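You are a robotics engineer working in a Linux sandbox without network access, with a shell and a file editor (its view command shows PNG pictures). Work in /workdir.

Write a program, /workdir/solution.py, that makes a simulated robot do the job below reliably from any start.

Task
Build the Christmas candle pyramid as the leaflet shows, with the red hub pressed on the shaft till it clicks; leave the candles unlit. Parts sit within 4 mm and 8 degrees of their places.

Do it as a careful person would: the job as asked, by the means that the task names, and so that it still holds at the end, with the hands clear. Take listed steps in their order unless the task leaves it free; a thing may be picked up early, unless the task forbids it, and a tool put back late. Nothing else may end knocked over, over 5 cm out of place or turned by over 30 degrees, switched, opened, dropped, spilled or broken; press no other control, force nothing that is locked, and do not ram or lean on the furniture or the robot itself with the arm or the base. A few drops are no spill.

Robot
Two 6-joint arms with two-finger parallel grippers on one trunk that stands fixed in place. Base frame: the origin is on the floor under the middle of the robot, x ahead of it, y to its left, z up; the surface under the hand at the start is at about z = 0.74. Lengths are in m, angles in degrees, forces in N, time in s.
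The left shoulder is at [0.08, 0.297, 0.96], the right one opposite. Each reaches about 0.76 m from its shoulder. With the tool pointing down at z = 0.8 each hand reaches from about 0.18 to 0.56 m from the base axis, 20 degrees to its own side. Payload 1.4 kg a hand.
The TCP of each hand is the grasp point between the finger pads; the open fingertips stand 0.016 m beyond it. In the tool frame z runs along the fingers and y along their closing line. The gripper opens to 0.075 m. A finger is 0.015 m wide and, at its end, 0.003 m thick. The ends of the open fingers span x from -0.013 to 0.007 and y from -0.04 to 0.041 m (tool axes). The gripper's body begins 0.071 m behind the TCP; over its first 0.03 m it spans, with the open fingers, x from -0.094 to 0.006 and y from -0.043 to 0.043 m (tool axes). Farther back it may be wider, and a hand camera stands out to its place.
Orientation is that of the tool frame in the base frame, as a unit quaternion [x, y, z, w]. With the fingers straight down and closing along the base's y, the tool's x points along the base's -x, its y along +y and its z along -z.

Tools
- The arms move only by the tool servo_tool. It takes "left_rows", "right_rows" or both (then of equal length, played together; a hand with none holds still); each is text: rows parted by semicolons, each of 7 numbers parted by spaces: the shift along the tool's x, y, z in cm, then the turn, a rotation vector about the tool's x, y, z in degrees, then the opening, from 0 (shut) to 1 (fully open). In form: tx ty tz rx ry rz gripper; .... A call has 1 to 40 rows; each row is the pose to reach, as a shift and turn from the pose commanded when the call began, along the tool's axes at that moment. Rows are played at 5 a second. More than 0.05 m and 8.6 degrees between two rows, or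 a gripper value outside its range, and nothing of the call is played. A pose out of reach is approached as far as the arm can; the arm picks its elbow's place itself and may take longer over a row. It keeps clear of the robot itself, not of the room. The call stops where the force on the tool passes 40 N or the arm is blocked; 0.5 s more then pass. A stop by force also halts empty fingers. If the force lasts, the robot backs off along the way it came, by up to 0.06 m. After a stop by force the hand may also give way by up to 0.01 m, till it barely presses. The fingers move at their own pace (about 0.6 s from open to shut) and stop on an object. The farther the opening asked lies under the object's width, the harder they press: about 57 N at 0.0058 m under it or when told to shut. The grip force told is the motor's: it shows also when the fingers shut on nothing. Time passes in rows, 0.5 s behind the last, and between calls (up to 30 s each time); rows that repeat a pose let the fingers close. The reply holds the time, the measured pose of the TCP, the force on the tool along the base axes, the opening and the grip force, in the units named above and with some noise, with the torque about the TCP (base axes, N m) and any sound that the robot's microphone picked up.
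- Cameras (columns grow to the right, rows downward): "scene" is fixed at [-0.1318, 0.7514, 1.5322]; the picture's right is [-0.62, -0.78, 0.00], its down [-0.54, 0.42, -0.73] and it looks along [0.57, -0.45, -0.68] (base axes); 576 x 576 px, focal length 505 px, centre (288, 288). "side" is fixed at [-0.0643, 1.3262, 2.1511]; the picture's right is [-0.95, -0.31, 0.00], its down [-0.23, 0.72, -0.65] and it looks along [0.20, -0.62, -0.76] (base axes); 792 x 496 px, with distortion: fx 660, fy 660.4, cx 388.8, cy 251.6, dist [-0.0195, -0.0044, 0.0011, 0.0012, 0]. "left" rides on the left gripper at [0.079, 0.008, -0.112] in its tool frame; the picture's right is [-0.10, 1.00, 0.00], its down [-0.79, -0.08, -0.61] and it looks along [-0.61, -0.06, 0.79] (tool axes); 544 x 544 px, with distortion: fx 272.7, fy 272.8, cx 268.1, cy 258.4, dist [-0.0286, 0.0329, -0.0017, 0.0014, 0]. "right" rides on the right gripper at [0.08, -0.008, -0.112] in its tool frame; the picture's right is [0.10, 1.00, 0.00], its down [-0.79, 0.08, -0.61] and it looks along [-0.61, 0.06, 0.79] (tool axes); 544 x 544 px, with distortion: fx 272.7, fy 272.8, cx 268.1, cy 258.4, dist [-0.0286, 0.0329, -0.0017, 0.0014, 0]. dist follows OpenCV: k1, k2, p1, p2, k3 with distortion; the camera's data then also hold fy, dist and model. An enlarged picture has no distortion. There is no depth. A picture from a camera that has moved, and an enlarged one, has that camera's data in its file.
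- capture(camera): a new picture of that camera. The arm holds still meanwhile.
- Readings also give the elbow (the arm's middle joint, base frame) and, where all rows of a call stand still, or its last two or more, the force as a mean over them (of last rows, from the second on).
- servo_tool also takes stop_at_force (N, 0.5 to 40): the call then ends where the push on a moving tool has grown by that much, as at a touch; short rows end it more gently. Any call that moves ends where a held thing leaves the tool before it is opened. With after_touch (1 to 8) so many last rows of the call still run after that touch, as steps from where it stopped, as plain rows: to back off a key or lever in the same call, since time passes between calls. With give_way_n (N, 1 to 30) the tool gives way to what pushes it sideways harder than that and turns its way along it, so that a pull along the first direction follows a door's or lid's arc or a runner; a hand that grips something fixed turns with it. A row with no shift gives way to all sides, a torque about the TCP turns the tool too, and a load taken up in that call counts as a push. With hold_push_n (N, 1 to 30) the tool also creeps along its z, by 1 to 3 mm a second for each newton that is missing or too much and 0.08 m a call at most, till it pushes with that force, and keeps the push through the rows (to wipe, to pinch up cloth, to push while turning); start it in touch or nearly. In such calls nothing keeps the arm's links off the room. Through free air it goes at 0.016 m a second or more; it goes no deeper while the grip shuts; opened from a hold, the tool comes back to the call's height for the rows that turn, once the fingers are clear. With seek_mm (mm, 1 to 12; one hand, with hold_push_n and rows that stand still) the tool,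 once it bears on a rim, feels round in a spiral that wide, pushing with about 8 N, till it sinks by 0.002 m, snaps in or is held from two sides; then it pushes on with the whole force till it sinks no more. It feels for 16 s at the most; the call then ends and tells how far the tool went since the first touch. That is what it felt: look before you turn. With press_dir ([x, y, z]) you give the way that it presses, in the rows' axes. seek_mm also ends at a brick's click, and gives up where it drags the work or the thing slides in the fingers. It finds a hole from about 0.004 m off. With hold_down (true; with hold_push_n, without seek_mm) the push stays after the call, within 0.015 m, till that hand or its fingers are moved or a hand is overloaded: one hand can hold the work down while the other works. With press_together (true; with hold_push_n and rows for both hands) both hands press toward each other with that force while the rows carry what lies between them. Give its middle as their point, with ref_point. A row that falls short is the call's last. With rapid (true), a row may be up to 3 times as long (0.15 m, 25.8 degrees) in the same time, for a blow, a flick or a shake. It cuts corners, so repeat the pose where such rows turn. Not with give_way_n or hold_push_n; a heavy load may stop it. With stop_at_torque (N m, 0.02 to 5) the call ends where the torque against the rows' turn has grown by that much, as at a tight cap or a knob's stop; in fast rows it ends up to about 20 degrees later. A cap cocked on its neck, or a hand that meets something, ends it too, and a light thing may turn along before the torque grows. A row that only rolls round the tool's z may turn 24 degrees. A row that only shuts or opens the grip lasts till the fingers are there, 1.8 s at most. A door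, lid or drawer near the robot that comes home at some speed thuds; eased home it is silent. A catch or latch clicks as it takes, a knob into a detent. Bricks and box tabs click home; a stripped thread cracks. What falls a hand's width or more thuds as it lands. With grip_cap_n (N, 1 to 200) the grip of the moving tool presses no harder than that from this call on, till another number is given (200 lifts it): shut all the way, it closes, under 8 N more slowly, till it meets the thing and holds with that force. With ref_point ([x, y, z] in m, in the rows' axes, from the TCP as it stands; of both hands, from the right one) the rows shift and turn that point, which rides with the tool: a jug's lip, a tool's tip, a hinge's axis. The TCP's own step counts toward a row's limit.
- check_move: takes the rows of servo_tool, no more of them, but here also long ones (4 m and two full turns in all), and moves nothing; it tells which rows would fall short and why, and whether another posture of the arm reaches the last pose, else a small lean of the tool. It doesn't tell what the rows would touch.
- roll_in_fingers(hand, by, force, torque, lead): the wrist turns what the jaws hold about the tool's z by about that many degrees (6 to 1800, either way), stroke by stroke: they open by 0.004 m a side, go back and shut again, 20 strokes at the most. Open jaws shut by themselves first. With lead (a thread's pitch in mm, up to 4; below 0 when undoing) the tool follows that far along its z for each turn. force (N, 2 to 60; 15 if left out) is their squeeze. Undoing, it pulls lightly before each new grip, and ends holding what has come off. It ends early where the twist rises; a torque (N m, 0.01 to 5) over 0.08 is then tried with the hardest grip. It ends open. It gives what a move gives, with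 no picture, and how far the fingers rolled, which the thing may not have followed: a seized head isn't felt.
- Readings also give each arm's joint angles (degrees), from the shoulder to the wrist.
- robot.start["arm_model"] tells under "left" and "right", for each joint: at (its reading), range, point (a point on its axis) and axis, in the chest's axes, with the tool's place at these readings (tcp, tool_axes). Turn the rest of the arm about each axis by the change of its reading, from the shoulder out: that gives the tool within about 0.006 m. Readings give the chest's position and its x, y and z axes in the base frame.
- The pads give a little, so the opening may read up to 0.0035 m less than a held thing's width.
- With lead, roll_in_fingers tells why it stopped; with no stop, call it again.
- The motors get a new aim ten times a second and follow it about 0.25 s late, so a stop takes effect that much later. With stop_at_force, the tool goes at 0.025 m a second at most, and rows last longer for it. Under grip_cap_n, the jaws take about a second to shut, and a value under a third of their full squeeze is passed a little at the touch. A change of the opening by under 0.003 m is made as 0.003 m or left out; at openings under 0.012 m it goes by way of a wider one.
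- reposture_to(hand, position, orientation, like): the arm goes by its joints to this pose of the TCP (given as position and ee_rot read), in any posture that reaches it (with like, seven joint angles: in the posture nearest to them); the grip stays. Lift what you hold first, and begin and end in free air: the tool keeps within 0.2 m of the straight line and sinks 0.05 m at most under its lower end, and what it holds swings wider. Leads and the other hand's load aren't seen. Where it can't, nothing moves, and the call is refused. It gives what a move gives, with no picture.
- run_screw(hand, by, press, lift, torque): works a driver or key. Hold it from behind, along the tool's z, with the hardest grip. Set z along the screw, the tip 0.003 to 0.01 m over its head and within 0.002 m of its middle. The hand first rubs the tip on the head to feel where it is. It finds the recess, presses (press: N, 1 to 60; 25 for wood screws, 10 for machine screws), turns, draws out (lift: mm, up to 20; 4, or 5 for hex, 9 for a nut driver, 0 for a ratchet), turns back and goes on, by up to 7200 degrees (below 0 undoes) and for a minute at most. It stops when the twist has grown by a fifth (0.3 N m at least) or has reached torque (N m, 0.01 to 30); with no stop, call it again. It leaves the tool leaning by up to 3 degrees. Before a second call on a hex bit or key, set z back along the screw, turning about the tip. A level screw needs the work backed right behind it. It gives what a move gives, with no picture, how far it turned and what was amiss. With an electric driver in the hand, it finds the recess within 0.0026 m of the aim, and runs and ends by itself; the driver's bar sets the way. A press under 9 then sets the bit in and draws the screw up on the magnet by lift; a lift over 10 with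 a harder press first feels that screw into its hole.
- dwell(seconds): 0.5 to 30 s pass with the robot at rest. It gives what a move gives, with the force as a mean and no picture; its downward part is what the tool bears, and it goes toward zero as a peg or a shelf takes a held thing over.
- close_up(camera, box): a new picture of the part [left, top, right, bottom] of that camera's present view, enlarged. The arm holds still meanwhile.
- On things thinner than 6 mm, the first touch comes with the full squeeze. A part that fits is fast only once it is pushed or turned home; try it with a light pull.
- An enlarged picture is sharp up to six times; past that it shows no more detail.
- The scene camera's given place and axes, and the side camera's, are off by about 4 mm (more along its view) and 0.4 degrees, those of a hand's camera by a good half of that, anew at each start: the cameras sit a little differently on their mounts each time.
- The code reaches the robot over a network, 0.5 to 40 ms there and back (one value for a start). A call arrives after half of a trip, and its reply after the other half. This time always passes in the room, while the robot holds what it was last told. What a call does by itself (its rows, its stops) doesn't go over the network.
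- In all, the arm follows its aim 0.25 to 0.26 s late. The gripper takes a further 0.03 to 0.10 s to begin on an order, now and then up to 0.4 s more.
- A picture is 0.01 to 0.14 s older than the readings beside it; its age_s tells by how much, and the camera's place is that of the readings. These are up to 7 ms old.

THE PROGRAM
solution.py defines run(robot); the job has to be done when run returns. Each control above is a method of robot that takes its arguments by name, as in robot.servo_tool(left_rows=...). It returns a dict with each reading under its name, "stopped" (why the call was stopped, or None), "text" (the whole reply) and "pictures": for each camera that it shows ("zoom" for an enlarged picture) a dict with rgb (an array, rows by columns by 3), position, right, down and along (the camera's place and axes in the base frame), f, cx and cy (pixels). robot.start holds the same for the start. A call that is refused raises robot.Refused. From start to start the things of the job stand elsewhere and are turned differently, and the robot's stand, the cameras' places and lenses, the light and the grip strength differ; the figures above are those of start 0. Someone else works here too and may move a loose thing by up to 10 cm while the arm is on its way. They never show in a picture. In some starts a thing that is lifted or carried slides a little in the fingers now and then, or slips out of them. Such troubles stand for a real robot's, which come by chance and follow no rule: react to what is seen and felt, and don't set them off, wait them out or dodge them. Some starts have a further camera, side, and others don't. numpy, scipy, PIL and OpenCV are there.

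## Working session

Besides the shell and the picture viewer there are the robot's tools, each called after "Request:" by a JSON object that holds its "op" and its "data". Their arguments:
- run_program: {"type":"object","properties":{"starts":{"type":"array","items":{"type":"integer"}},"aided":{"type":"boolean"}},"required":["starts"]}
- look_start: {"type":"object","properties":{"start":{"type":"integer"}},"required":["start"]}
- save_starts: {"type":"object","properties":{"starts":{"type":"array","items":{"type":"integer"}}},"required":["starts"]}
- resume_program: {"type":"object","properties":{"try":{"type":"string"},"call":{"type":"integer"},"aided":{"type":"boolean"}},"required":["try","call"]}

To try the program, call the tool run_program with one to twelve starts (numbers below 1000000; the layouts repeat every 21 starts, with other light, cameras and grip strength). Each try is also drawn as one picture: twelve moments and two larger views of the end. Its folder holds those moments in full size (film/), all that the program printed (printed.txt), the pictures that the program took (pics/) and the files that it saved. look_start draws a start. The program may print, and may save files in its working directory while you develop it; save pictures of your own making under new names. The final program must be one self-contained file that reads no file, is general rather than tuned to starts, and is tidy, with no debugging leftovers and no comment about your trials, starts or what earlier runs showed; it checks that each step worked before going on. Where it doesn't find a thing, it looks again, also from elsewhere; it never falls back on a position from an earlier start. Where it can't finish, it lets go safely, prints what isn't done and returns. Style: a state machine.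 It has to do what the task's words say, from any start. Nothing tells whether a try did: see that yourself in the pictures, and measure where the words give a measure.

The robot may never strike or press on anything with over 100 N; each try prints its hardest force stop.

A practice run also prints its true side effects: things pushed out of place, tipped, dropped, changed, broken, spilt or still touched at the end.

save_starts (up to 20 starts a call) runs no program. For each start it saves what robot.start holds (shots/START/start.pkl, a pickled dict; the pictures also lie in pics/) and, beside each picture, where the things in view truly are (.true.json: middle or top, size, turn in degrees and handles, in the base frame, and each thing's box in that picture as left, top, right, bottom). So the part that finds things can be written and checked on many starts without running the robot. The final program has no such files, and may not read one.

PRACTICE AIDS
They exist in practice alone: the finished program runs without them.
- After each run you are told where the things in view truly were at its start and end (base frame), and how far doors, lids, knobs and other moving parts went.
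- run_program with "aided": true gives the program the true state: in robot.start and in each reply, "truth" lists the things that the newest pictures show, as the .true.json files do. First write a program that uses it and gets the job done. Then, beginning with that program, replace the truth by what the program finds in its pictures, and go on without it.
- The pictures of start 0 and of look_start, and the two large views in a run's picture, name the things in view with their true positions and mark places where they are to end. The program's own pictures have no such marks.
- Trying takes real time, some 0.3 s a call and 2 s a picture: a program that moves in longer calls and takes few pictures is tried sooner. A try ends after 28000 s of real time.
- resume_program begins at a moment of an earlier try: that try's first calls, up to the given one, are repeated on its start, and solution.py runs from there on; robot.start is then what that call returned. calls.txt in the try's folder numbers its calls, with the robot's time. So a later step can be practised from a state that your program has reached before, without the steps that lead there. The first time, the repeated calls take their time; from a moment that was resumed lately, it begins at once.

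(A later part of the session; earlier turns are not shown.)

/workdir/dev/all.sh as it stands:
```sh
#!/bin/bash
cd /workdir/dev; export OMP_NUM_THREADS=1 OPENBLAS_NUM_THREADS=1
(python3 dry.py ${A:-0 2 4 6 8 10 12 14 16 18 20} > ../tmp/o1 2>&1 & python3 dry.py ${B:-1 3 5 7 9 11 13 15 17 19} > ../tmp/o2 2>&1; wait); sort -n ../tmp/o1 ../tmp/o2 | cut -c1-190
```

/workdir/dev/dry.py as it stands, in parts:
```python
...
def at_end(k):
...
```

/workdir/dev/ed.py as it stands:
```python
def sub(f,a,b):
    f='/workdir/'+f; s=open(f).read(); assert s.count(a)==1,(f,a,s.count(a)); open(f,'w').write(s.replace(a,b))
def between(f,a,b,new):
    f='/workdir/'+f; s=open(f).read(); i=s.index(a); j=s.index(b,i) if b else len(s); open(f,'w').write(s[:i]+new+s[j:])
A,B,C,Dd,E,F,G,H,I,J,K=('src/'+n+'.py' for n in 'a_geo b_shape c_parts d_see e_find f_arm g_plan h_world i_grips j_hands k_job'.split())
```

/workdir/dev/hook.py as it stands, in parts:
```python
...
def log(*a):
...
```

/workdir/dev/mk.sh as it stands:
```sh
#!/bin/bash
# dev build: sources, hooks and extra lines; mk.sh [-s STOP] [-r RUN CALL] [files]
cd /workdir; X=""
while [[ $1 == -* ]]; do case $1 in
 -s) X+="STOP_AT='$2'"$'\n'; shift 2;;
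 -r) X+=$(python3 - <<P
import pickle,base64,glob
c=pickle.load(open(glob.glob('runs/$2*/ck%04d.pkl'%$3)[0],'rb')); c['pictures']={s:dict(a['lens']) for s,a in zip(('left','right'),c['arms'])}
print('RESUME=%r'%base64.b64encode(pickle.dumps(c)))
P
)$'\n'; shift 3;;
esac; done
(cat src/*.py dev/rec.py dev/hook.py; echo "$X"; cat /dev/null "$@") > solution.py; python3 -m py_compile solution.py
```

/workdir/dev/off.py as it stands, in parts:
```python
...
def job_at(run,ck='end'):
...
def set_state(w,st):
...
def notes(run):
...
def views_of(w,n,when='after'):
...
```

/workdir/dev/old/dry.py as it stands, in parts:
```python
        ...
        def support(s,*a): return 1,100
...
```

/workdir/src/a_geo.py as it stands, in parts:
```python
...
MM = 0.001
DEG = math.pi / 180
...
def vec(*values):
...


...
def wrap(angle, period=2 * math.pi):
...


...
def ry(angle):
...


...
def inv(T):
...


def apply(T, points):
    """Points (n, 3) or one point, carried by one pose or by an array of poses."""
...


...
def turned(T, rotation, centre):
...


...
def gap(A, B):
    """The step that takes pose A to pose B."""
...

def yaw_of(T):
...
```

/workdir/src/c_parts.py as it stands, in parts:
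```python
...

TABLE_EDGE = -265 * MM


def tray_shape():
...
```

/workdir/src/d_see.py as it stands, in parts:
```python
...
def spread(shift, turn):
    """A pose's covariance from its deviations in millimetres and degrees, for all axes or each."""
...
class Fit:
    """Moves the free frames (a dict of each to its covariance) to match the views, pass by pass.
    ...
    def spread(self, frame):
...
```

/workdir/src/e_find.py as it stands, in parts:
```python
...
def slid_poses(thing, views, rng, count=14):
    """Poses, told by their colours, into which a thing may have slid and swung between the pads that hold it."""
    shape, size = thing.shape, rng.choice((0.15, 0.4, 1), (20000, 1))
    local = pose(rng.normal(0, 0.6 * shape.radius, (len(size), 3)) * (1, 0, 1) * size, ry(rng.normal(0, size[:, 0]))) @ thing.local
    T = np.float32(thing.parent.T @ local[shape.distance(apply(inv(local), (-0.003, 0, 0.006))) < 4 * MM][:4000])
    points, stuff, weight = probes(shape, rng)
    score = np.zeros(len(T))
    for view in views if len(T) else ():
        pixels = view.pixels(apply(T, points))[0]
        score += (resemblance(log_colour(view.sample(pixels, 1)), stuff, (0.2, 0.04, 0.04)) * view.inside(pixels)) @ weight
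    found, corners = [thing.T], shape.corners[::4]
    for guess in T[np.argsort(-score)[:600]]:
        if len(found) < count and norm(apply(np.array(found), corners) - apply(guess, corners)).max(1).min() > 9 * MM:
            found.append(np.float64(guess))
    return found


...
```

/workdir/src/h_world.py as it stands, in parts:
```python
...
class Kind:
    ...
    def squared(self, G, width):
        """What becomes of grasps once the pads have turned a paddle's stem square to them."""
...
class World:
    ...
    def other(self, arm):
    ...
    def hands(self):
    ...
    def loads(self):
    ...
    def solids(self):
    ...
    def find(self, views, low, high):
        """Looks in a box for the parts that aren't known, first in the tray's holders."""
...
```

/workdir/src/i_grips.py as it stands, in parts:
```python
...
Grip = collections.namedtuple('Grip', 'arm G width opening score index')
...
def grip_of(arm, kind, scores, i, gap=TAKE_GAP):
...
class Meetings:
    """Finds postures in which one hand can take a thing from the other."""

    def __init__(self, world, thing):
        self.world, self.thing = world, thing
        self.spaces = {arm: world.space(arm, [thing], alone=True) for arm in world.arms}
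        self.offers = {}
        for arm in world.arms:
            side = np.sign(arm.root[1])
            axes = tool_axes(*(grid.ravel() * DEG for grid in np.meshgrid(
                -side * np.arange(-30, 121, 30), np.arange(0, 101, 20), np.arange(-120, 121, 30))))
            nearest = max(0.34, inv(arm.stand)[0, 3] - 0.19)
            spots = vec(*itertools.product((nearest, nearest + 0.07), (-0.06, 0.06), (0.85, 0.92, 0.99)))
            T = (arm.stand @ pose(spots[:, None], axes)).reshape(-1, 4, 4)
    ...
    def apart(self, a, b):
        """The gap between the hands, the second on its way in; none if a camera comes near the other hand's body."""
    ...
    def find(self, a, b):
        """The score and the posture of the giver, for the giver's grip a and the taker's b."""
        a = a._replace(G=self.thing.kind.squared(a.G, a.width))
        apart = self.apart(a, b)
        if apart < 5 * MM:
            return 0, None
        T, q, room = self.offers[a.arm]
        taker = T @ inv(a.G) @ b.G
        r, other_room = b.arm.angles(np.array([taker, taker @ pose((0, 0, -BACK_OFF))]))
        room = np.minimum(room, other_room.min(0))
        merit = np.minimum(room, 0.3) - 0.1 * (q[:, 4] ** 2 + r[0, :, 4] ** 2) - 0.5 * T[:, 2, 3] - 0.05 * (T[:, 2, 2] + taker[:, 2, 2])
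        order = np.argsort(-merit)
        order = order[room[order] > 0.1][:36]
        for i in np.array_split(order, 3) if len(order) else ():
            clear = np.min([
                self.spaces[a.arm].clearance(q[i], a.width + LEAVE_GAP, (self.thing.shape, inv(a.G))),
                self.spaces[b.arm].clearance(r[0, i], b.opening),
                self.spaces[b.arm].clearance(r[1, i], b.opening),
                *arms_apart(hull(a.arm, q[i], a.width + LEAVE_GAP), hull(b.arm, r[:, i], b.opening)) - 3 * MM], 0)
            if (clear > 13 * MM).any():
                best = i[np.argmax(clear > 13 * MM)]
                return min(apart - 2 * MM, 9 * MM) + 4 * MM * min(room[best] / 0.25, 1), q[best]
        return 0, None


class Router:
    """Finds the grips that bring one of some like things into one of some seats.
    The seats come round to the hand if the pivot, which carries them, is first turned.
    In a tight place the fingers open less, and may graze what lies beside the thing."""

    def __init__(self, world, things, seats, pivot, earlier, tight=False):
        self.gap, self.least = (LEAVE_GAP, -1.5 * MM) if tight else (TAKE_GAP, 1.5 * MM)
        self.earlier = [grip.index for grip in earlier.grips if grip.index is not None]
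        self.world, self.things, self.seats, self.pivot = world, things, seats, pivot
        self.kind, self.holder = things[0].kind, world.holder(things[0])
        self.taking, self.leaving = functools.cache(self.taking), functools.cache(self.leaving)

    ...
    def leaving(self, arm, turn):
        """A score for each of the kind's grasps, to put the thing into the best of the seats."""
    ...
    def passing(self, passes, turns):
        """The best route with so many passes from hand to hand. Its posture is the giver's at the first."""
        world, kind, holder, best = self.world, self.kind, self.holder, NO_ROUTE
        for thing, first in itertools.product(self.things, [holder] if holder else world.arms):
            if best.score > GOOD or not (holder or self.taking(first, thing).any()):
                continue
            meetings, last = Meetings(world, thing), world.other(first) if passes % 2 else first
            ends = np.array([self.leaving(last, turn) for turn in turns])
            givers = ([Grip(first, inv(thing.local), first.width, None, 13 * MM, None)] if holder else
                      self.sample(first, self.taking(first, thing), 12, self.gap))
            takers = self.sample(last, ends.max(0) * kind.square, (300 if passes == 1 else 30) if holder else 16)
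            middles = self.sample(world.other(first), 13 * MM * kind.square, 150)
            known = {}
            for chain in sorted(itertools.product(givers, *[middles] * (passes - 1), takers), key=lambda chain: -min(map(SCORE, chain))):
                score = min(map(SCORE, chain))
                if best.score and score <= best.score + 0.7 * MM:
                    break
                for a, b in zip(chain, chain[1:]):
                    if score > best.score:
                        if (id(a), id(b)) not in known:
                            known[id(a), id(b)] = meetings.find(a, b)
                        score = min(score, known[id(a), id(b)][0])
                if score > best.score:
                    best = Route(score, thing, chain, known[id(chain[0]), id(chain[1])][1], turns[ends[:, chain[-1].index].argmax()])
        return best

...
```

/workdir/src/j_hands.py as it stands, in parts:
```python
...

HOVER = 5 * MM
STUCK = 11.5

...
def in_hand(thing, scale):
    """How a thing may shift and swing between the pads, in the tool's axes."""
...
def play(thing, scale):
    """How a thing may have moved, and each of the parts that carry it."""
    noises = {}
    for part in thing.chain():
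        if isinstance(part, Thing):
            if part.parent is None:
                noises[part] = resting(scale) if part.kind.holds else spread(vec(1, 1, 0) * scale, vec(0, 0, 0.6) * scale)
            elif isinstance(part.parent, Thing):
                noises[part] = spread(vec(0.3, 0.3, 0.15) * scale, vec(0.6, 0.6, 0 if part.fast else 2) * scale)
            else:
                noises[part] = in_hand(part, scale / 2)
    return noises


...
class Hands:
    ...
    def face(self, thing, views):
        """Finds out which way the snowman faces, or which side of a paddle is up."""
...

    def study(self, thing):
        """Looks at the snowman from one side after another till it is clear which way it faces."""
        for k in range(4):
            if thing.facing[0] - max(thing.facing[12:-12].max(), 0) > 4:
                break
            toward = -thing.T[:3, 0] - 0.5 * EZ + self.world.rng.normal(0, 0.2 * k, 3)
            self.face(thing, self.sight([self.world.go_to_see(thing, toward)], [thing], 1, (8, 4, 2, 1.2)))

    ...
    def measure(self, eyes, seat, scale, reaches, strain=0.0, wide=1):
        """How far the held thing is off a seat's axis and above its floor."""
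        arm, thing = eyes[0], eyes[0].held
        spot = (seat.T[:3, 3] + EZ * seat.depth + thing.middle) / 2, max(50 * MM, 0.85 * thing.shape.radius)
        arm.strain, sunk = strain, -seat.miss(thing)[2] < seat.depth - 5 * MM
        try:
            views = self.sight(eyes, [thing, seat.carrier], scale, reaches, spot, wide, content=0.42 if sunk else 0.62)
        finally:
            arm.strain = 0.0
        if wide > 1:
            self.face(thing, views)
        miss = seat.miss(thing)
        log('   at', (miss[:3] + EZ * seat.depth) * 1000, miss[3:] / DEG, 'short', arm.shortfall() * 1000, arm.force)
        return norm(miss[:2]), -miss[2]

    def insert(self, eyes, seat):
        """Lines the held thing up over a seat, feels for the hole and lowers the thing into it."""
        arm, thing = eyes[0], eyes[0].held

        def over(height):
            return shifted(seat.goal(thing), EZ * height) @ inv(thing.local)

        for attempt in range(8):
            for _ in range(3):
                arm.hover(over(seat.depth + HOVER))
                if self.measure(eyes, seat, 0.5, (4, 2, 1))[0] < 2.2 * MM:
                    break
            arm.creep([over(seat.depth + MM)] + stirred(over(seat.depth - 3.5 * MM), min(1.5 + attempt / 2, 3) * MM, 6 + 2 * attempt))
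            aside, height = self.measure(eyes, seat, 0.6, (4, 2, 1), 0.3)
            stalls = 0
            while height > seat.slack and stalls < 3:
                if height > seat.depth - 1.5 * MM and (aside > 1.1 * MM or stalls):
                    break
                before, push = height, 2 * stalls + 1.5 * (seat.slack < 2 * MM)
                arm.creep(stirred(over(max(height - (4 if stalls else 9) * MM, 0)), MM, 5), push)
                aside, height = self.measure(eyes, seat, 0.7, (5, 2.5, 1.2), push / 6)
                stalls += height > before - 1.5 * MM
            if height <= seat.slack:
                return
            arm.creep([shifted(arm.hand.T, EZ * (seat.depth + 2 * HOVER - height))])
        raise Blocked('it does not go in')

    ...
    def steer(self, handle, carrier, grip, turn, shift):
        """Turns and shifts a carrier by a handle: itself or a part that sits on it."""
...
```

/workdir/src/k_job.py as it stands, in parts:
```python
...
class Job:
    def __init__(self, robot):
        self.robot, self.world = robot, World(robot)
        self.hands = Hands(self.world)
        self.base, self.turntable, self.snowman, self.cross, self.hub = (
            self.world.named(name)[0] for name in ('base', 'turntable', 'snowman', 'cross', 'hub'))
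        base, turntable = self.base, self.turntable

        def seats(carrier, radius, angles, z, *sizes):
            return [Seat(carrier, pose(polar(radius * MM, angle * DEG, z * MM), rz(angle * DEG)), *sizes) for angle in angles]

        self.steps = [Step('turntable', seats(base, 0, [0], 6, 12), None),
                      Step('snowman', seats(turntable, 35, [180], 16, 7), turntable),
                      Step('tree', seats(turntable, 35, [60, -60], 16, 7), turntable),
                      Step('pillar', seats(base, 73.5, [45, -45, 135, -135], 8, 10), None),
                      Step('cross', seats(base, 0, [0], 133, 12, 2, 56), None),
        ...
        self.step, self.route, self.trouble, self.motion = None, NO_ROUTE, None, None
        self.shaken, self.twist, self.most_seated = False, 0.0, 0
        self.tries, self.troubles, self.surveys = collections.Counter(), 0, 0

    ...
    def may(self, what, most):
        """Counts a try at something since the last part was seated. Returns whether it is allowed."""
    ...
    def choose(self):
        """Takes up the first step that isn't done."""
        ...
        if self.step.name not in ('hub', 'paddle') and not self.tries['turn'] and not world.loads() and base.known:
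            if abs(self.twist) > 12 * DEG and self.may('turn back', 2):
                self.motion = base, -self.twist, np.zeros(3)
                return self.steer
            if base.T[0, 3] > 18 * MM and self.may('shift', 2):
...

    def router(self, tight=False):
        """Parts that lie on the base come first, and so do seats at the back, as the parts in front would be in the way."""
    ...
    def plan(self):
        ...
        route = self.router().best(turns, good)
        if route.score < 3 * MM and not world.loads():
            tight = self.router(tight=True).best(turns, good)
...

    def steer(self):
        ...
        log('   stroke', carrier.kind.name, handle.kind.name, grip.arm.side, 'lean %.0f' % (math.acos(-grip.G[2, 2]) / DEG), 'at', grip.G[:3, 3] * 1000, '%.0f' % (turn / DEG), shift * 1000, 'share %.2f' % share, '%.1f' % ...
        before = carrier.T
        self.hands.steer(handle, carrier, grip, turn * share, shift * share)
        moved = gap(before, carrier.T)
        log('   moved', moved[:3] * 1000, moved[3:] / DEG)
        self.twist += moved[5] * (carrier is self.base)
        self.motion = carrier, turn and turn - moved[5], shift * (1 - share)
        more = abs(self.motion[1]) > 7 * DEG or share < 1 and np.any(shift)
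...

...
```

```bash
cd /workdir/dev; cat > e1.py <<'E'
from ed import *
sub(J,"""spread(vec(0.3, 0.3, 0.15) * scale, vec(0.6, 0.6, 0 if part.fast else 2) * scale)""",
 """spread(vec(0.3, 0.3, 0.15) * scale, vec(0.6, 0.6, 0 if part.fast else 4 if part.kind.round else 2) * scale)""")
sub(J,"""    def study(self, thing):""","""    def try_swings(self, thing, views):
        \"\"\"A stepped outline nearly fits at a wrong swing between the pads, too. Takes another that fits clearly better.\"\"\"
        start, covariance, results = thing.local, thing.covariance, []
        for swing in (0, -12, 12):
            thing.local = turned(start, ry(swing * DEG), PADS)
            fit = Fit(views, [thing], self.world.solids(), {thing: in_hand(thing, 1)}, (4, 2, 1.2))
            share = fit.support(thing)[0]
            results.append((share, thing.local, fit.spread(thing)) if swing else (max(share + 0.07, 0.6), start, covariance))
        _, thing.local, thing.covariance = max(results, key=operator.itemgetter(0))
        if thing.local is not start: log('   swung', [round(r[0], 2) for r in results], gap(start, thing.local) / vec(MM, MM, MM, DEG, DEG, DEG))  # dev

    def study(self, thing):""")
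sub(J,"""        if wide > 1:
            self.face(thing, views)
""","""        if wide > 1:
            self.face(thing, views)
        if len(eyes) > 1 and not strain and thing.kind.name in ('tree', 'snowman'):
            self.try_swings(thing, views)
""")
sub(J,"""            if height <= seat.slack:
                return
""","""            if height <= seat.slack + 1.2 * MM * (stalls > 2):
                return
""")
sub(J,"""HOVER = 5 * MM
""","""HOVER = 5 * MM
""")
sub(C,"""TABLE_EDGE = -265 * MM
""","""TABLE_EDGE = -265 * MM
PADS = vec(-3, 0, 6) * MM
""")
sub(E,"apply(inv(local), (-0.003, 0, 0.006))","apply(inv(local), PADS)")
sub(K,"self.shaken, self.twist, self.most_seated = False, 0.0, 0","self.shaken, self.heading, self.most_seated = False, None, 0")
sub(K,"""            if abs(self.twist) > 12 * DEG and self.may('turn back', 2):
                self.motion = base, -self.twist, np.zeros(3)
""","""            twist = 0 if self.heading is None else wrap(yaw_of(base.T) - self.heading)
            if abs(twist) > 12 * DEG and self.may('turn back', 3):
                self.motion = base, -twist, np.zeros(3)
""")
sub(K,"""        before = carrier.T
        self.hands.steer(""","""        before = carrier.T
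        if carrier is self.base and self.heading is None:
            self.heading = yaw_of(before)
        self.hands.steer(""")
sub(K,"""        self.twist += moved[5] * (carrier is self.base)
""","")
E
python3 e1.py; grep -n "def wrap" -A4 ../src/a_geo.py; grep -n "twist" hook.py fake.py dry.py; cat hook.py | sed -n '1,200p' | cut -c1-220
```

```text
37:def wrap(angle, period=2 * math.pi):
38-    return (angle + period / 2) % period - period / 2
39-
40-
41-def rot(rotvec):
# ---- dev hooks
import pickle as _pk
_n=[0]
def _state(w):
    ps=w.parts
    return dict(things=[(t.kind.name if t.known else '?',t.T,ps.index(t.parent) if t.parent in ps else ([a.hand for a in w.arms].index(t.parent)-2 if t.parent else None)) for t in ps],
                arms=[dict(T=a.hand.T,cam=a.camera.local,width=a.width,stand=a.stand,state=a.state,cmd=a.aim(),read=a.reading,force=a.force,gain=a.gain) for a in w.arms])
def overlay(view,frames,solids=None,scale=1,fit=None,size=None):
    if size: scale=size/view.rgb.shape[1]
    im=cv2.resize(view.rgb,None,fx=scale,fy=scale,interpolation=cv2.INTER_CUBIC if scale>=1 else cv2.INTER_AREA)
    for o,sup in zip(fit.outlines,np.split(getattr(fit,'marks',np.zeros(0)),np.cumsum([len(o) for o in fit.outlines])[:-1])):
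        if o.view is view:
            px=view.distorted(view.pixels(o.points())[0])*scale
            for p,s in zip(px,sup): cv2.circle(im,tuple(np.int32((p-.5)*16)),10,(0,255,0) if s>.25 else (255,0,255),-1,cv2.LINE_AA,4)
    return im
_match=World.match
def _match2(self,arms,views,loose,reaches):
    before=_state(self); dbt=[a.doubt() for a in arms]; h0=[a.hand.T for a in arms]; l0={t:t.local for t in loose}; cov={self.parts.index(t):t.covariance+c for t,c in loose.items()}
    f=_match(self,arms,views,loose,reaches); _n[0]+=1
    old=[fr.local for fr in f.free]
    for fr,l in zip(f.free,f.poses): fr.local=l
    u=np.r_[[MM]*3,[DEG]*3]; fm=lambda g:' '.join('%5.1f'%v for v in g/u)
    log('     look %d%s tray %.2f/%d'%(_n[0],' WIDE'*(reaches[0]==20),*f.support(self.tray)),' '.join('| %s %s m%.0f'%(a.side[0],fm(gap(h,a.hand.T)),gap(h,a.hand.T)@np.linalg.solve(d,gap(h,a.hand.T))) for a,h,d in zip(ar
    for t in loose: log('       %-9s %.2f/%-3d %s | sd %s'%(t.kind.name,*f.support(t),fm(gap(l0[t],t.local)),fm(np.sqrt(np.diag(f.spread(t))))))
    arms[0].robot.note('fit',id=_n[0],sides=[a.side for a in arms],pics=[(v.pic,v.side) for v in views],before=before,after=_state(self),loose=cov,reaches=reaches,doubt=dbt)
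    cv2.imwrite('look%03d.jpg'%_n[0],np.hstack([overlay(v,None,fit=f) for v in views])[:,:,::-1],[1,80])
    for fr,l in zip(f.free,old): fr.local=l
    return f
World.match=_match2
_snap=Arm.snap
def _snap2(self,*a):
    v=_snap(self,*a); v.pic=self.robot.k; v.side=self.side; return v
Arm.snap=_snap2
_logf=open('dev.txt','w')
def log(*a):
    print(*a,file=_logf); _logf.flush()
np.set_printoptions(precision=2,suppress=True,linewidth=190)
_ARM='warp droop anchor state covariance command reading play mount lens grip gain due width'.split()
def checkpoint(job):
    w=job.world; ps=w.parts; S=[s for st in job.steps for s in st.seats]; fr=ps+[a.hand for a in w.arms]
    return dict(parts=[dict(local=t.local,covariance=t.covariance,known=t.known,fast=t.fast,facing=t.facing,failures=t.failures,parent=fr.index(t.parent) if t.parent else None,seat=S.index(t.seat) if t.seat else None) fo
        arms=[dict({k:({q:v for q,v in a.lens.items() if q!='rgb'} if k=='lens' else getattr(a,k,None)) for k in _ARM},cam=a.camera.local,held=ps.index(a.held) if a.held else None) for a in w.arms],
        job={k:v for k,v in vars(job).items() if isinstance(v,(bool,int,float,np.ndarray,np.bool_,collections.Counter))},n=job.robot.n)
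def restore(job,c,reply=None):
    w=job.world; ps=w.parts; S=[s for st in job.steps for s in st.seats]; fr=ps+[a.hand for a in w.arms]
    for t,d in zip(ps,c['parts']):
        vars(t).update(d); t.parent=None if d['parent'] is None else fr[d['parent']]; t.seat=None if d['seat'] is None else S[d['seat']]
    for a,d in zip(w.arms,c['arms']):
        for k in _ARM: setattr(a,k,d.get(k,getattr(a,k,None)))
        a.lens=dict(a.lens,rgb=np.zeros((544,544,3),np.uint8)); a.camera.local=d['cam']; a.stalk.local=pose(d['cam'][:3,3]); a.held=None if d['held'] is None else ps[d['held']]
        a.moved_to(a.reading)
        for finger,sign in zip(a.fingers,(1,-1)): finger.local=pose((0,sign*a.width/2,0))
    vars(job).update(c['job']); job.hub.fast=job.hub.fast or c['job'].get('clicked',False)
_choose=Job.choose
def choose(self):
    _pk.dump(checkpoint(self),open('ck%04d.pkl'%self.robot.n,'wb'))
    st=next((s for s in self.steps if self.free_seats(s)),None)
    if st and st.name==STOP_AT: return None
    return _choose(self)
Job.choose=choose
STOP_AT=None; RESUME=None
def run(robot):
    robot=Rec(robot)
    if RESUME:
        import base64; c=_pk.loads(base64.b64decode(RESUME)); robot.start=dict(robot.start,pictures=c['pictures']); robot.n=c['n']
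    job=Job(robot)
    if RESUME: restore(job,c)
    try: job.run(job.choose if RESUME else None)
    finally: _pk.dump(checkpoint(job),open('end.pkl','wb'))
    print('seated',sum(t.seat is not None for t in job.world.parts),'troubles',job.troubles,'calls',robot.n)
```

```bash
cd /workdir; (A="9 10" B="17 20" timeout 570 dev/all.sh) && dev/mk.sh && echo built
```

```text
    state=state()
    state=state()
    state=state()
    state=state()
  File "/workdir/dev/dry.py", line 49, in dry
  File "/workdir/dev/dry.py", line 49, in dry
  File "/workdir/dev/dry.py", line 49, in dry
  File "/workdir/dev/dry.py", line 49, in dry
  File "d_see.py", line 247, in __init__
  File "d_see.py", line 247, in __init__
  File "d_see.py", line 247, in __init__
  File "d_see.py", line 247, in __init__
  File "j_hands.py", line 102, in try_swings
  File "j_hands.py", line 102, in try_swings
  File "j_hands.py", line 102, in try_swings
  File "j_hands.py", line 102, in try_swings
  File "j_hands.py", line 248, in measure
  File "j_hands.py", line 248, in measure
  File "j_hands.py", line 248, in measure
  File "j_hands.py", line 248, in measure
  File "j_hands.py", line 288, in put
  File "j_hands.py", line 288, in put
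  File "j_hands.py", line 288, in put
  File "j_hands.py", line 288, in put
  File "k_job.py", line 236, in put
  File "k_job.py", line 236, in put
  File "k_job.py", line 236, in put
  File "k_job.py", line 236, in put
Traceback (most recent call last):
Traceback (most recent call last):
Traceback (most recent call last):
Traceback (most recent call last):
TypeError: 'type' object is not iterable
TypeError: 'type' object is not iterable
TypeError: 'type' object is not iterable
TypeError: 'type' object is not iterable
9 kit 526 58 seated 1 over 0 steer 0 calls 28 pics 36 2s snowman !! TypeError("'type' object is not iterable") __init__ < try_swings < measure < put < put < dry
10 kit 506 71 seated 1 over 0 steer 0 calls 27 pics 36 2s snowman !! TypeError("'type' object is not iterable") __init__ < try_swings < measure < put < put < dry
17 kit 468 67 seated 1 over 0 steer 1 calls 35 pics 42 9s snowman !! TypeError("'type' object is not iterable") __init__ < try_swings < measure < put < put < dry
20 kit 571 155 seated 1 over 1 steer 0 calls 35 pics 44 4s snowman !! TypeError("'type' object is not iterable") __init__ < try_swings < measure < put < put < dry
built
```

```bash
cd /workdir; cat dev/dry.py | cut -c1-200
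```

```text
# dry run: the logic on a kinematic stand-in with perfect sight, from the survey checkpoints
from off import *
import off,sys,traceback
def surveyed(k):
    return [os.path.basename(os.path.dirname(p)) for p in sorted(glob.glob(f'/workdir/runs/02[067]_start{k}/ck0043.pkl'))][-1]
OUT=[]
def _log(*a): OUT.append(' '.join(map(str,a)))
import base as _b
_b.log=off.log=_log
class F:
    views=[]
def sight(self,eyes,things,*a,**k):
    eyes[0].robot.pics+=len(eyes)+1
    return F
Hands.sight=sight; Hands.face=lambda *a:None
def study(self,thing):
    if not thing.facing[0]: self.world.go_to_see(thing,-thing.T[:3,0]-.5*EZ); thing.facing[0]=1
Hands.study=study
_press=Hands.press
def press(self,thing,grip): _press(self,thing,grip); grip.arm.clicks+=1
Hands.press=press
Job.survey=lambda self:None
_co=Hands.close_on
def close_on(self,thing,grip):
    grip.arm.robot.held[grip.arm.side]=grip.width; return _co(self,thing,grip)
Hands.close_on=close_on
def insert(self,eyes,seat,*a):
    arm=eyes[0]; thing=arm.held
    arm.glide(shifted(seat.goal(thing),EZ*(seat.depth+5*MM))@inv(thing.local),.01); arm.glide(seat.goal(thing)@inv(thing.local),.01); thing.local=inv(arm.hand.T)@seat.goal(thing)
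    arm.robot.calls+=6; arm.robot.pics+=15
Hands.insert=insert
FRICTION_LAG[:]=0
_way=Space.way
def way(self,a,b,*k):
    t=time.time(); r=_way(self,a,b,*k); t=time.time()-t
    if r is not None:
        q=np.vstack([np.linspace(u,v,25) for u,v in zip([a,*r],r)]); c=self.clearance(q,*k)
        if t>1.5 or len(r)>4 or c.min()<min(c[0],c[-1],.008)-.002: _log('      way %.1fs n=%d min %.1f ends %.1f %.1f'%(t,len(r),c.min()*1e3,c[0]*1e3,c[-1]*1e3))
    else: _log('      no way %.1fs'%t,self.clearance([a,b],*k)*1000)
    return r
Space.way=way
def dry(k,stop=None):
    job=job_at(surveyed(k),43); OUT.clear(); t=time.time(); state=job.choose; n=0
    for a in job.world.arms: a.state[STRAY]=0; a.state[DRIFT]=0
    job.snowman.facing[:]=0; job.hub.local=pose(job.hub.middle*(1,1,0),rz(yaw_of(job.hub.T)))
    try:
        while state and n<400:
            n+=1; OUT.append('== '+state.__name__)
            state=state()
            if job.step and job.step.name==stop: break
    except Exception as e:
        OUT.append('!! '+repr(e)+' '+' < '.join(f.name for f in traceback.extract_tb(e.__traceback__)[::-1]))
        if not isinstance(e,Blocked): traceback.print_exc()
    c=collections.Counter(OUT); r=job.robot
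    open(f'/workdir/tmp/dry{k}.txt','w').write('\n'.join(l for l in OUT if not l.startswith(('==','   grasp','   width','   final','   steered','   push','      hover','   lifted')))+'\n')
    pickle.dump(checkpoint(job),open(f'/workdir/tmp/dry{k}.pkl','wb'))
    print(k,'kit %.0f %.0f'%tuple(inv(job.world.arms[0].stand)[:2,3]*1000),'seated',sum(p.seat is not None for p in job.world.parts),'over',c['== hand_over'],'steer',c['== steer'],'calls',r.calls,'pic
    return job
def at_end(k):
    job=job_at(surveyed(k),43); restore(job,pickle.load(open(f'/workdir/tmp/dry{k}.pkl','rb')))
    r=job.robot
    for a in job.world.arms:
        r.T[a.side]=a.command; r.r[a.side+'_position']=list(a.command[:3,3]); r.r[a.side+'_ee_rot']=list(Rotation.from_matrix(a.command[:3,:3]).as_quat()); r.r[a.side+'_gripper_width']=a.width; r.held
    job.step=next((step for step in job.steps if job.free_seats(step)),None)
    return job
def lean_of(G): return np.round(np.arccos(np.clip(-G[...,2,2],-1,1))/DEG)
if __name__=='__main__':
    for k in sys.argv[1:]: dry(int(k))
```

```bash
cd /workdir/dev; export OMP_NUM_THREADS=1 OPENBLAS_NUM_THREADS=1; sed -i 's/^Hands.sight=sight; Hands.face=lambda \*a:None/Hands.sight=sight; Hands.face=Hands.try_swings=lambda *a:None/' dry.py
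cat > t4.py <<'E'
from off import *
import time
for run in sorted(glob.glob('/workdir/runs/034*')):
    run=os.path.basename(run); job=job_at(run); w=job.world; N=notes(run); c=0
    for i,n in N.items():
        if len(n['sides'])<2 or n['reaches'] not in ((4,2,1),(8,4,2,1.2)): continue
        set_state(w,n['after']); t=w.arms[n['sides'][0]=='right'].held
        if t is None or t.kind.name not in('tree','snowman'): continue
        views=views_of(w,n,'after'); l=t.local; job.hands.try_swings(t,views); c+=1
        if t.local is not l: print('  ^',run,i,t.kind.name)
    print(run,c)
E
timeout 550 python3 t4.py 2>&1 | cut -c1-150 | tail -90
```

```text
034_start42 9
034_start43 9
034_start44 16
034_start45 18
034_start46 10
   swung [0.6, np.float64(0.54), np.float64(0.73)] [ 1.61  0.14  2.61 -0.39  7.95 -1.04]
  ^ 034_start47 64 tree
   swung [np.float64(0.67), np.float64(0.54), np.float64(0.69)] [ 1.63 -0.01  2.64 -0.25  7.99 -0.97]
  ^ 034_start47 66 tree
   swung [np.float64(0.67), np.float64(0.54), np.float64(0.71)] [ 1.69  0.13  2.93 -0.45  8.31 -1.25]
  ^ 034_start47 68 tree
   swung [np.float64(0.67), np.float64(0.57), np.float64(0.7)] [ 1.74  0.17  3.02 -0.45  8.47 -1.08]
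  ^ 034_start47 70 tree
   swung [np.float64(0.67), np.float64(0.54), np.float64(0.71)] [ 1.83  0.19  3.12 -0.54  8.75 -1.31]
  ^ 034_start47 72 tree
   swung [np.float64(0.68), np.float64(0.33), np.float64(0.7)] [ 1.81  0.31  3.02 -0.59  8.52 -1.21]
  ^ 034_start47 74 tree
   swung [np.float64(0.68), np.float64(0.35), np.float64(0.7)] [ 1.7   0.17  2.96 -0.47  8.26 -1.23]
  ^ 034_start47 76 tree
   swung [np.float64(0.67), np.float64(0.56), np.float64(0.71)] [ 1.79  0.3   3.08 -0.65  8.54 -1.48]
  ^ 034_start47 80 tree
   swung [np.float64(0.65), np.float64(0.53), np.float64(0.69)] [ 1.84  0.4   2.97 -0.7   8.56 -1.35]
  ^ 034_start47 82 tree
   swung [np.float64(0.66), np.float64(0.34), np.float64(0.69)] [ 1.73  0.35  2.98 -0.62  8.24 -1.3 ]
  ^ 034_start47 86 tree
   swung [np.float64(0.65), np.float64(0.56), np.float64(0.67)] [ 1.86  0.4   3.04 -0.7   8.59 -1.38]
  ^ 034_start47 90 tree
   swung [np.float64(0.67), np.float64(0.55), np.float64(0.68)] [ 1.79  0.34  2.99 -0.67  8.5  -1.47]
  ^ 034_start47 92 tree
   swung [np.float64(0.66), np.float64(0.54), np.float64(0.67)] [ 1.85  0.4   3.03 -0.65  8.44 -1.22]
  ^ 034_start47 94 tree
   swung [np.float64(0.69), np.float64(0.33), np.float64(0.72)] [ 1.77  0.4   3.01 -0.72  8.48 -1.48]
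  ^ 034_start47 96 tree
034_start47 82
034_start48 11
034_start50 9
034_start53 10
034_start56 11
034_start57 27
   swung [np.float64(0.64), np.float64(0.56), np.float64(0.71)] [ 1.92 -0.01  3.12 -0.17  9.   -0.58]
  ^ 034_start60 40 tree
   swung [np.float64(0.69), np.float64(0.57), np.float64(0.75)] [ 2.1  -0.52  3.01  0.29  9.03 -0.47]
  ^ 034_start60 42 tree
   swung [np.float64(0.72), np.float64(0.6), np.float64(0.76)] [ 1.97 -0.14  3.41 -0.05  9.3  -0.52]
  ^ 034_start60 44 tree
   swung [np.float64(0.7), np.float64(0.61), np.float64(0.75)] [ 2.08  0.08  3.4  -0.28  9.32 -0.71]
  ^ 034_start60 48 tree
   swung [np.float64(0.7), np.float64(0.59), np.float64(0.72)] [ 2.   -0.01  3.3  -0.22  9.03 -0.77]
  ^ 034_start60 50 tree
   swung [np.float64(0.67), np.float64(0.62), np.float64(0.7)] [ 2.08 -0.08  3.34 -0.14  9.16 -0.72]
  ^ 034_start60 54 tree
   swung [np.float64(0.7), np.float64(0.61), np.float64(0.72)] [ 2.04  0.06  3.29 -0.27  9.02 -0.77]
  ^ 034_start60 56 tree
   swung [np.float64(0.71), np.float64(0.6), np.float64(0.74)] [ 1.98  0.05  3.18 -0.25  8.65 -0.8 ]
  ^ 034_start60 58 tree
   swung [np.float64(0.73), np.float64(0.59), np.float64(0.74)] [ 2.02  0.17  3.1  -0.37  8.55 -0.83]
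  ^ 034_start60 60 tree
   swung [np.float64(0.7), np.float64(0.6), np.float64(0.72)] [ 1.91  0.07  3.14 -0.26  8.38 -0.76]
  ^ 034_start60 62 tree
   swung [np.float64(0.72), np.float64(0.61), np.float64(0.73)] [ 1.94  0.14  3.1  -0.32  8.44 -0.77]
  ^ 034_start60 64 tree
   swung [np.float64(0.69), np.float64(0.6), np.float64(0.72)] [ 1.88  0.11  3.02 -0.29  8.23 -0.78]
  ^ 034_start60 66 tree
   swung [np.float64(0.71), np.float64(0.6), np.float64(0.73)] [ 1.86  0.15  2.98 -0.32  8.14 -0.77]
  ^ 034_start60 68 tree
   swung [np.float64(0.71), np.float64(0.6), np.float64(0.73)] [ 1.87  0.08  2.98 -0.25  8.15 -0.72]
  ^ 034_start60 70 tree
   swung [np.float64(0.73), np.float64(0.62), np.float64(0.74)] [ 1.88  0.13  2.92 -0.3   8.13 -0.72]
  ^ 034_start60 72 tree
   swung [np.float64(0.71), np.float64(0.62), np.float64(0.74)] [ 1.88  0.1   3.03 -0.27  8.2  -0.74]
  ^ 034_start60 74 tree
034_start60 77
```

```bash
cd /workdir; (A="9 10" B="17 20" timeout 570 dev/all.sh)
```

```text
9 kit 526 58 seated 20 over 2 steer 4 calls 462 pics 620 57s None 
10 kit 506 71 seated 18 over 3 steer 2 calls 421 pics 568 82s paddle !! NoWay('no grip brings the paddle to its place') plan < dry
17 kit 468 67 seated 20 over 1 steer 7 calls 476 pics 630 93s None 
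20 kit 571 155 seated 20 over 1 steer 9 calls 491 pics 642 66s None 
```

```bash
cd /workdir; tail -12 tmp/dry10.txt | cut -c1-220; cat dev/why.py | cut -c1-200; cat dev/top.py | head -30 | cut -c1-200
```

```text
   route paddle 10.8 [] turn 0 0.0s
   put left lean 30 [-17.14   8.63 177.93] 10.8
   eyes 2 [array([ 0.76, -0.33, -0.56]), array([-0.12,  0.73, -0.67])] 0.2772227024542199
   at [  0.18  -0.13 -14.86] [-0.03 -0.04 -0.  ] short [ 0.01 -0.    0.  ] [-0.21 -0.7  -0.3 ]
   route paddle 4.7 [('left', 48, array([35.,  0., 19.]))] turn 0 1.0s
   route paddle 5.4 [] turn 0 0.0s
   put left lean 48 [ 15.28  14.32 177.92] 5.4
   eyes 2 [array([ 0.74,  0.51, -0.43]), array([ 0.73,  0.25, -0.64])] 0.3443971750668599
   at [  0.15  -0.12 -14.89] [-0.03 -0.04 -0.  ] short [ 0.01 -0.    0.  ] [-0.21 -0.7  -0.3 ]
   route paddle 3.7 [('left', 75, array([15., -4., 19.])), ('right', 60, array([35.,  0., 25.]))] turn 0 9.3s
   route paddle 0.0 [] turn 0 9.5s
!! NoWay('no grip brings the paddle to its place') plan < dry
from dry import *
def why(w,a,q,opening,skip):
    out={}
    for t in [w.tray]+[t for t in w.things if t not in skip]:
        d=hand_distance(a,apply(inv(a.pose_at(q)),apply(t.T,t.shape.skin)),opening).min()
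        if d<.005: out[getattr(getattr(t,'kind',0),'name','tray')]=round(float(d)*1000,1)
    T,balls=a.pose_at(q),a.balls_at(q); c=apply(T,hand_points(a,opening,'corners'))
    for i in range(len(ROOM)):
        for n,d in (('room',box_distance(c,ROOM[i:i+1]).min()),('roomball',(box_distance(balls,ROOM[i:i+1])-LINK_RADII).min())):
            if d<.005: out[n+str(i)]=round(float(d)*1000,1)
    d=box_distance(apply(inv(a.stand),c),TRUNK).min()-.005
    if d<.005: out['trunk']=round(float(d)*1000,1)
    d=(box_distance(apply(inv(a.stand),balls[5:]),TRUNK)-LINK_RADII[5:]).min()
    if d<.005: out['trunkball']=round(float(d)*1000,1)
    return out
if __name__=='__main__':
  for L in map(int,sys.argv[1:]):
    job=at_end(L); w=job.world; R=job.router(); k=R.kind
    for t in R.things:
        if any(R.taking(a,t).any() for a in w.arms): continue
        print('L',L,k.name,t.T[:3,3]*1000,'x',t.T[:3,0],'z',t.T[:3,2])
        for a in w.arms:
            T=t.T@k.grasps; q,room=a.angles(np.array([T,T@pose((0,0,-BACK_OFF)),shifted(T,EZ*.025)])); room=room.min(0); ok=np.flatnonzero(room>.04)
            sp=w.space(a,[t],alone=True); c=np.array([[sp.clearance(q[s,i],k.widths[i]+TAKE_GAP)[0] for s in range(3)] for i in ok]).reshape(-1,3)
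            print(' ',a.side,len(ok))
            for j in np.argsort(-c.min(1))[:4]:
                i=ok[j]; print('    ',c[j]*1000,'z',T[i,:3,2],'x',T[i,:3,0],'w %.0f'%(k.widths[i]*1000),apply(k.grasps[i],(-.003,0,.008))*1000,why(w,a,q[c[j].argmin(),i],k.widths[i]+TAKE_GAP,[t]))
from dry import *
def top(w,low=(-.28,.05),high=(.15,.45),s=1500,hands=False):
    H_,W_=int((high[0]-low[0])*s),int((high[1]-low[1])*s); im=np.full((H_,W_,3),255,np.uint8)
    P=[];C=[]
    for t in [w.tray]+w.things+(w.hands() if hands else []):
        p=apply(t.T,t.shape.skin); k=np.clip((p[:,2:]+.01)/.05,0,1)
        c=vec(220,220,220)*(1-k*.8) if t is w.tray else vec(0,0,200)+0*k if t not in w.things else vec(255,200,0)*(1-k)+vec(200,0,0)*k
        P.append(p);C.append(c)
    P,C=np.vstack(P),np.vstack(C)
    for i in np.argsort(P[:,2]): cv2.circle(im,(int((high[1]-P[i,1])*s),int((high[0]-P[i,0])*s)),3,tuple(map(int,C[i])),-1)
    return im
if __name__=='__main__':
    ims=[]
    for k in sys.argv[1:]:
        w=(job_at(surveyed(int(k[1:])),43) if k[0]=='s' else at_end(int(k))).world; im=top(w,s=900); cv2.putText(im,k,(5,20),0,.7,(0,0,0),2); ims.append(im)
    save('../tmp/a.png',grid(ims,4))
```

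```bash
cd /workdir/dev; export OMP_NUM_THREADS=1 OPENBLAS_NUM_THREADS=1; cat > t5.py <<'E'
from dry import *
job=at_end(10); w=job.world; R=job.router(); k=R.kind; h=R.holder; t=h.held
print(h.side,h.width, inv(t.local))
M=Meetings(w,t); last=w.other(h)
turns=[0.0]+[turn*DEG for turn in range(-165,180,15) if turn]
ends=np.array([R.leaving(last,turn) for turn in turns]).max(0)*k.square
a=Grip(h,inv(t.local),h.width,None,.013,None)
print('ends',(ends>0).sum())
res=[]
for i in np.flatnonzero(ends>0):
    b=grip_of(last,k,ends,i); ap=M.apart(a._replace(G=k.squared(a.G,a.width)),b)
    if ap>.003: res.append((ap,i,ends[i],M.find(a,b)[0]))
for r in sorted(res,reverse=True)[:20]: print('%.1f %d %.1f %.1f'%(r[0]*1e3,r[1],r[2]*1e3,r[3]*1e3), apply(k.grasps[r[1]],PADS)*1000)
res=[]
for i in np.flatnonzero(k.square):
    b=grip_of(last,k,ends,i); ap=M.apart(a._replace(G=k.squared(a.G,a.width)),b)
    if ap>.003: res.append((ap,i,ends[i],M.find(a,b)[0]))
print(len(res),sum(r[3]>0 for r in res))
for r in sorted(res,key=lambda r:-r[3])[:10]: print('%.1f %d %.1f %.1f'%(r[0]*1e3,r[1],r[2]*1e3,r[3]*1e3), apply(k.grasps[r[1]],PADS)*1000)
E
python3 t5.py
```

```text
left 0.0125 [[ 0.98  0.    0.21  0.02]
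 [-0.21  0.    0.98 -0.01]
 [ 0.   -1.    0.    0.02]
 [ 0.    0.    0.    1.  ]]
ends 10
4.7 839 11.7 0.0 [35.08  0.   24.7 ]
3.3 840 13.0 0.0 [33.35  0.   25.02]
23 6
12.3 1188 0.0 13.0 [47.4   6.58 18.3 ]
14.5 1190 0.0 12.3 [49.05  5.99 18.3 ]
9.0 1186 0.0 11.0 [45.65  6.72 18.3 ]
5.7 843 0.0 7.7 [37.5  0.  23.3]
5.7 880 0.0 7.7 [37.5  0.  13.3]
5.2 1191 0.0 7.2 [41.5  5.  18.3]
3.1 225 0.0 0.0 [36.41  0.   17.38]
4.6 228 0.0 0.0 [36.1  0.  19.3]
3.5 230 0.0 0.0 [35.99  0.   19.3 ]
4.6 265 0.0 0.0 [36.1  0.  17.3]
```

```bash
cd /workdir/dev; cat > e1.py <<'E'
from ed import *
sub(I,'''    """Finds postures in which one hand can take a thing from the other."""

    def __init__(self, world, thing):
        self.world, self.thing = world, thing
''','''    """Finds postures in which one hand can take a thing from the other, with at least so much room between the hands."""

    def __init__(self, world, thing, least):
        self.world, self.thing, self.least = world, thing, least
''')
sub(I,"        if apart < 5 * MM:\n","        if apart < self.least:\n")
sub(I,"""            meetings, last = Meetings(world, thing), world.other(first) if passes % 2 else first
""","""            meetings = Meetings(world, thing, (3.5 if holder and self.tight else 5) * MM)
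            last = world.other(first) if passes % 2 else first
""")
sub(I,"""        self.world, self.things, self.seats, self.pivot = world, things, seats, pivot
""","""        self.world, self.things, self.seats, self.pivot, self.tight = world, things, seats, pivot, tight
""")
sub(I,"In a tight place the fingers open less, and may graze what lies beside the thing.","In a tight place the fingers open less, may graze what lies beside the thing and come nearer to the other hand's.")
sub(K,"if route.score < 3 * MM and not world.loads():","if not route.score or route.score < 3 * MM and not world.loads():")
E
python3 e1.py; cd ..; (A="10 14" B="6 2" timeout 570 dev/all.sh) && dev/mk.sh && echo built
```

```text
2 kit 516 59 seated 20 over 0 steer 8 calls 468 pics 620 76s None 
6 kit 583 161 seated 20 over 4 steer 5 calls 488 pics 642 60s None 
10 kit 506 71 seated 20 over 6 steer 3 calls 485 pics 646 89s None 
14 kit 579 158 seated 20 over 3 steer 7 calls 494 pics 648 68s None 
built
```

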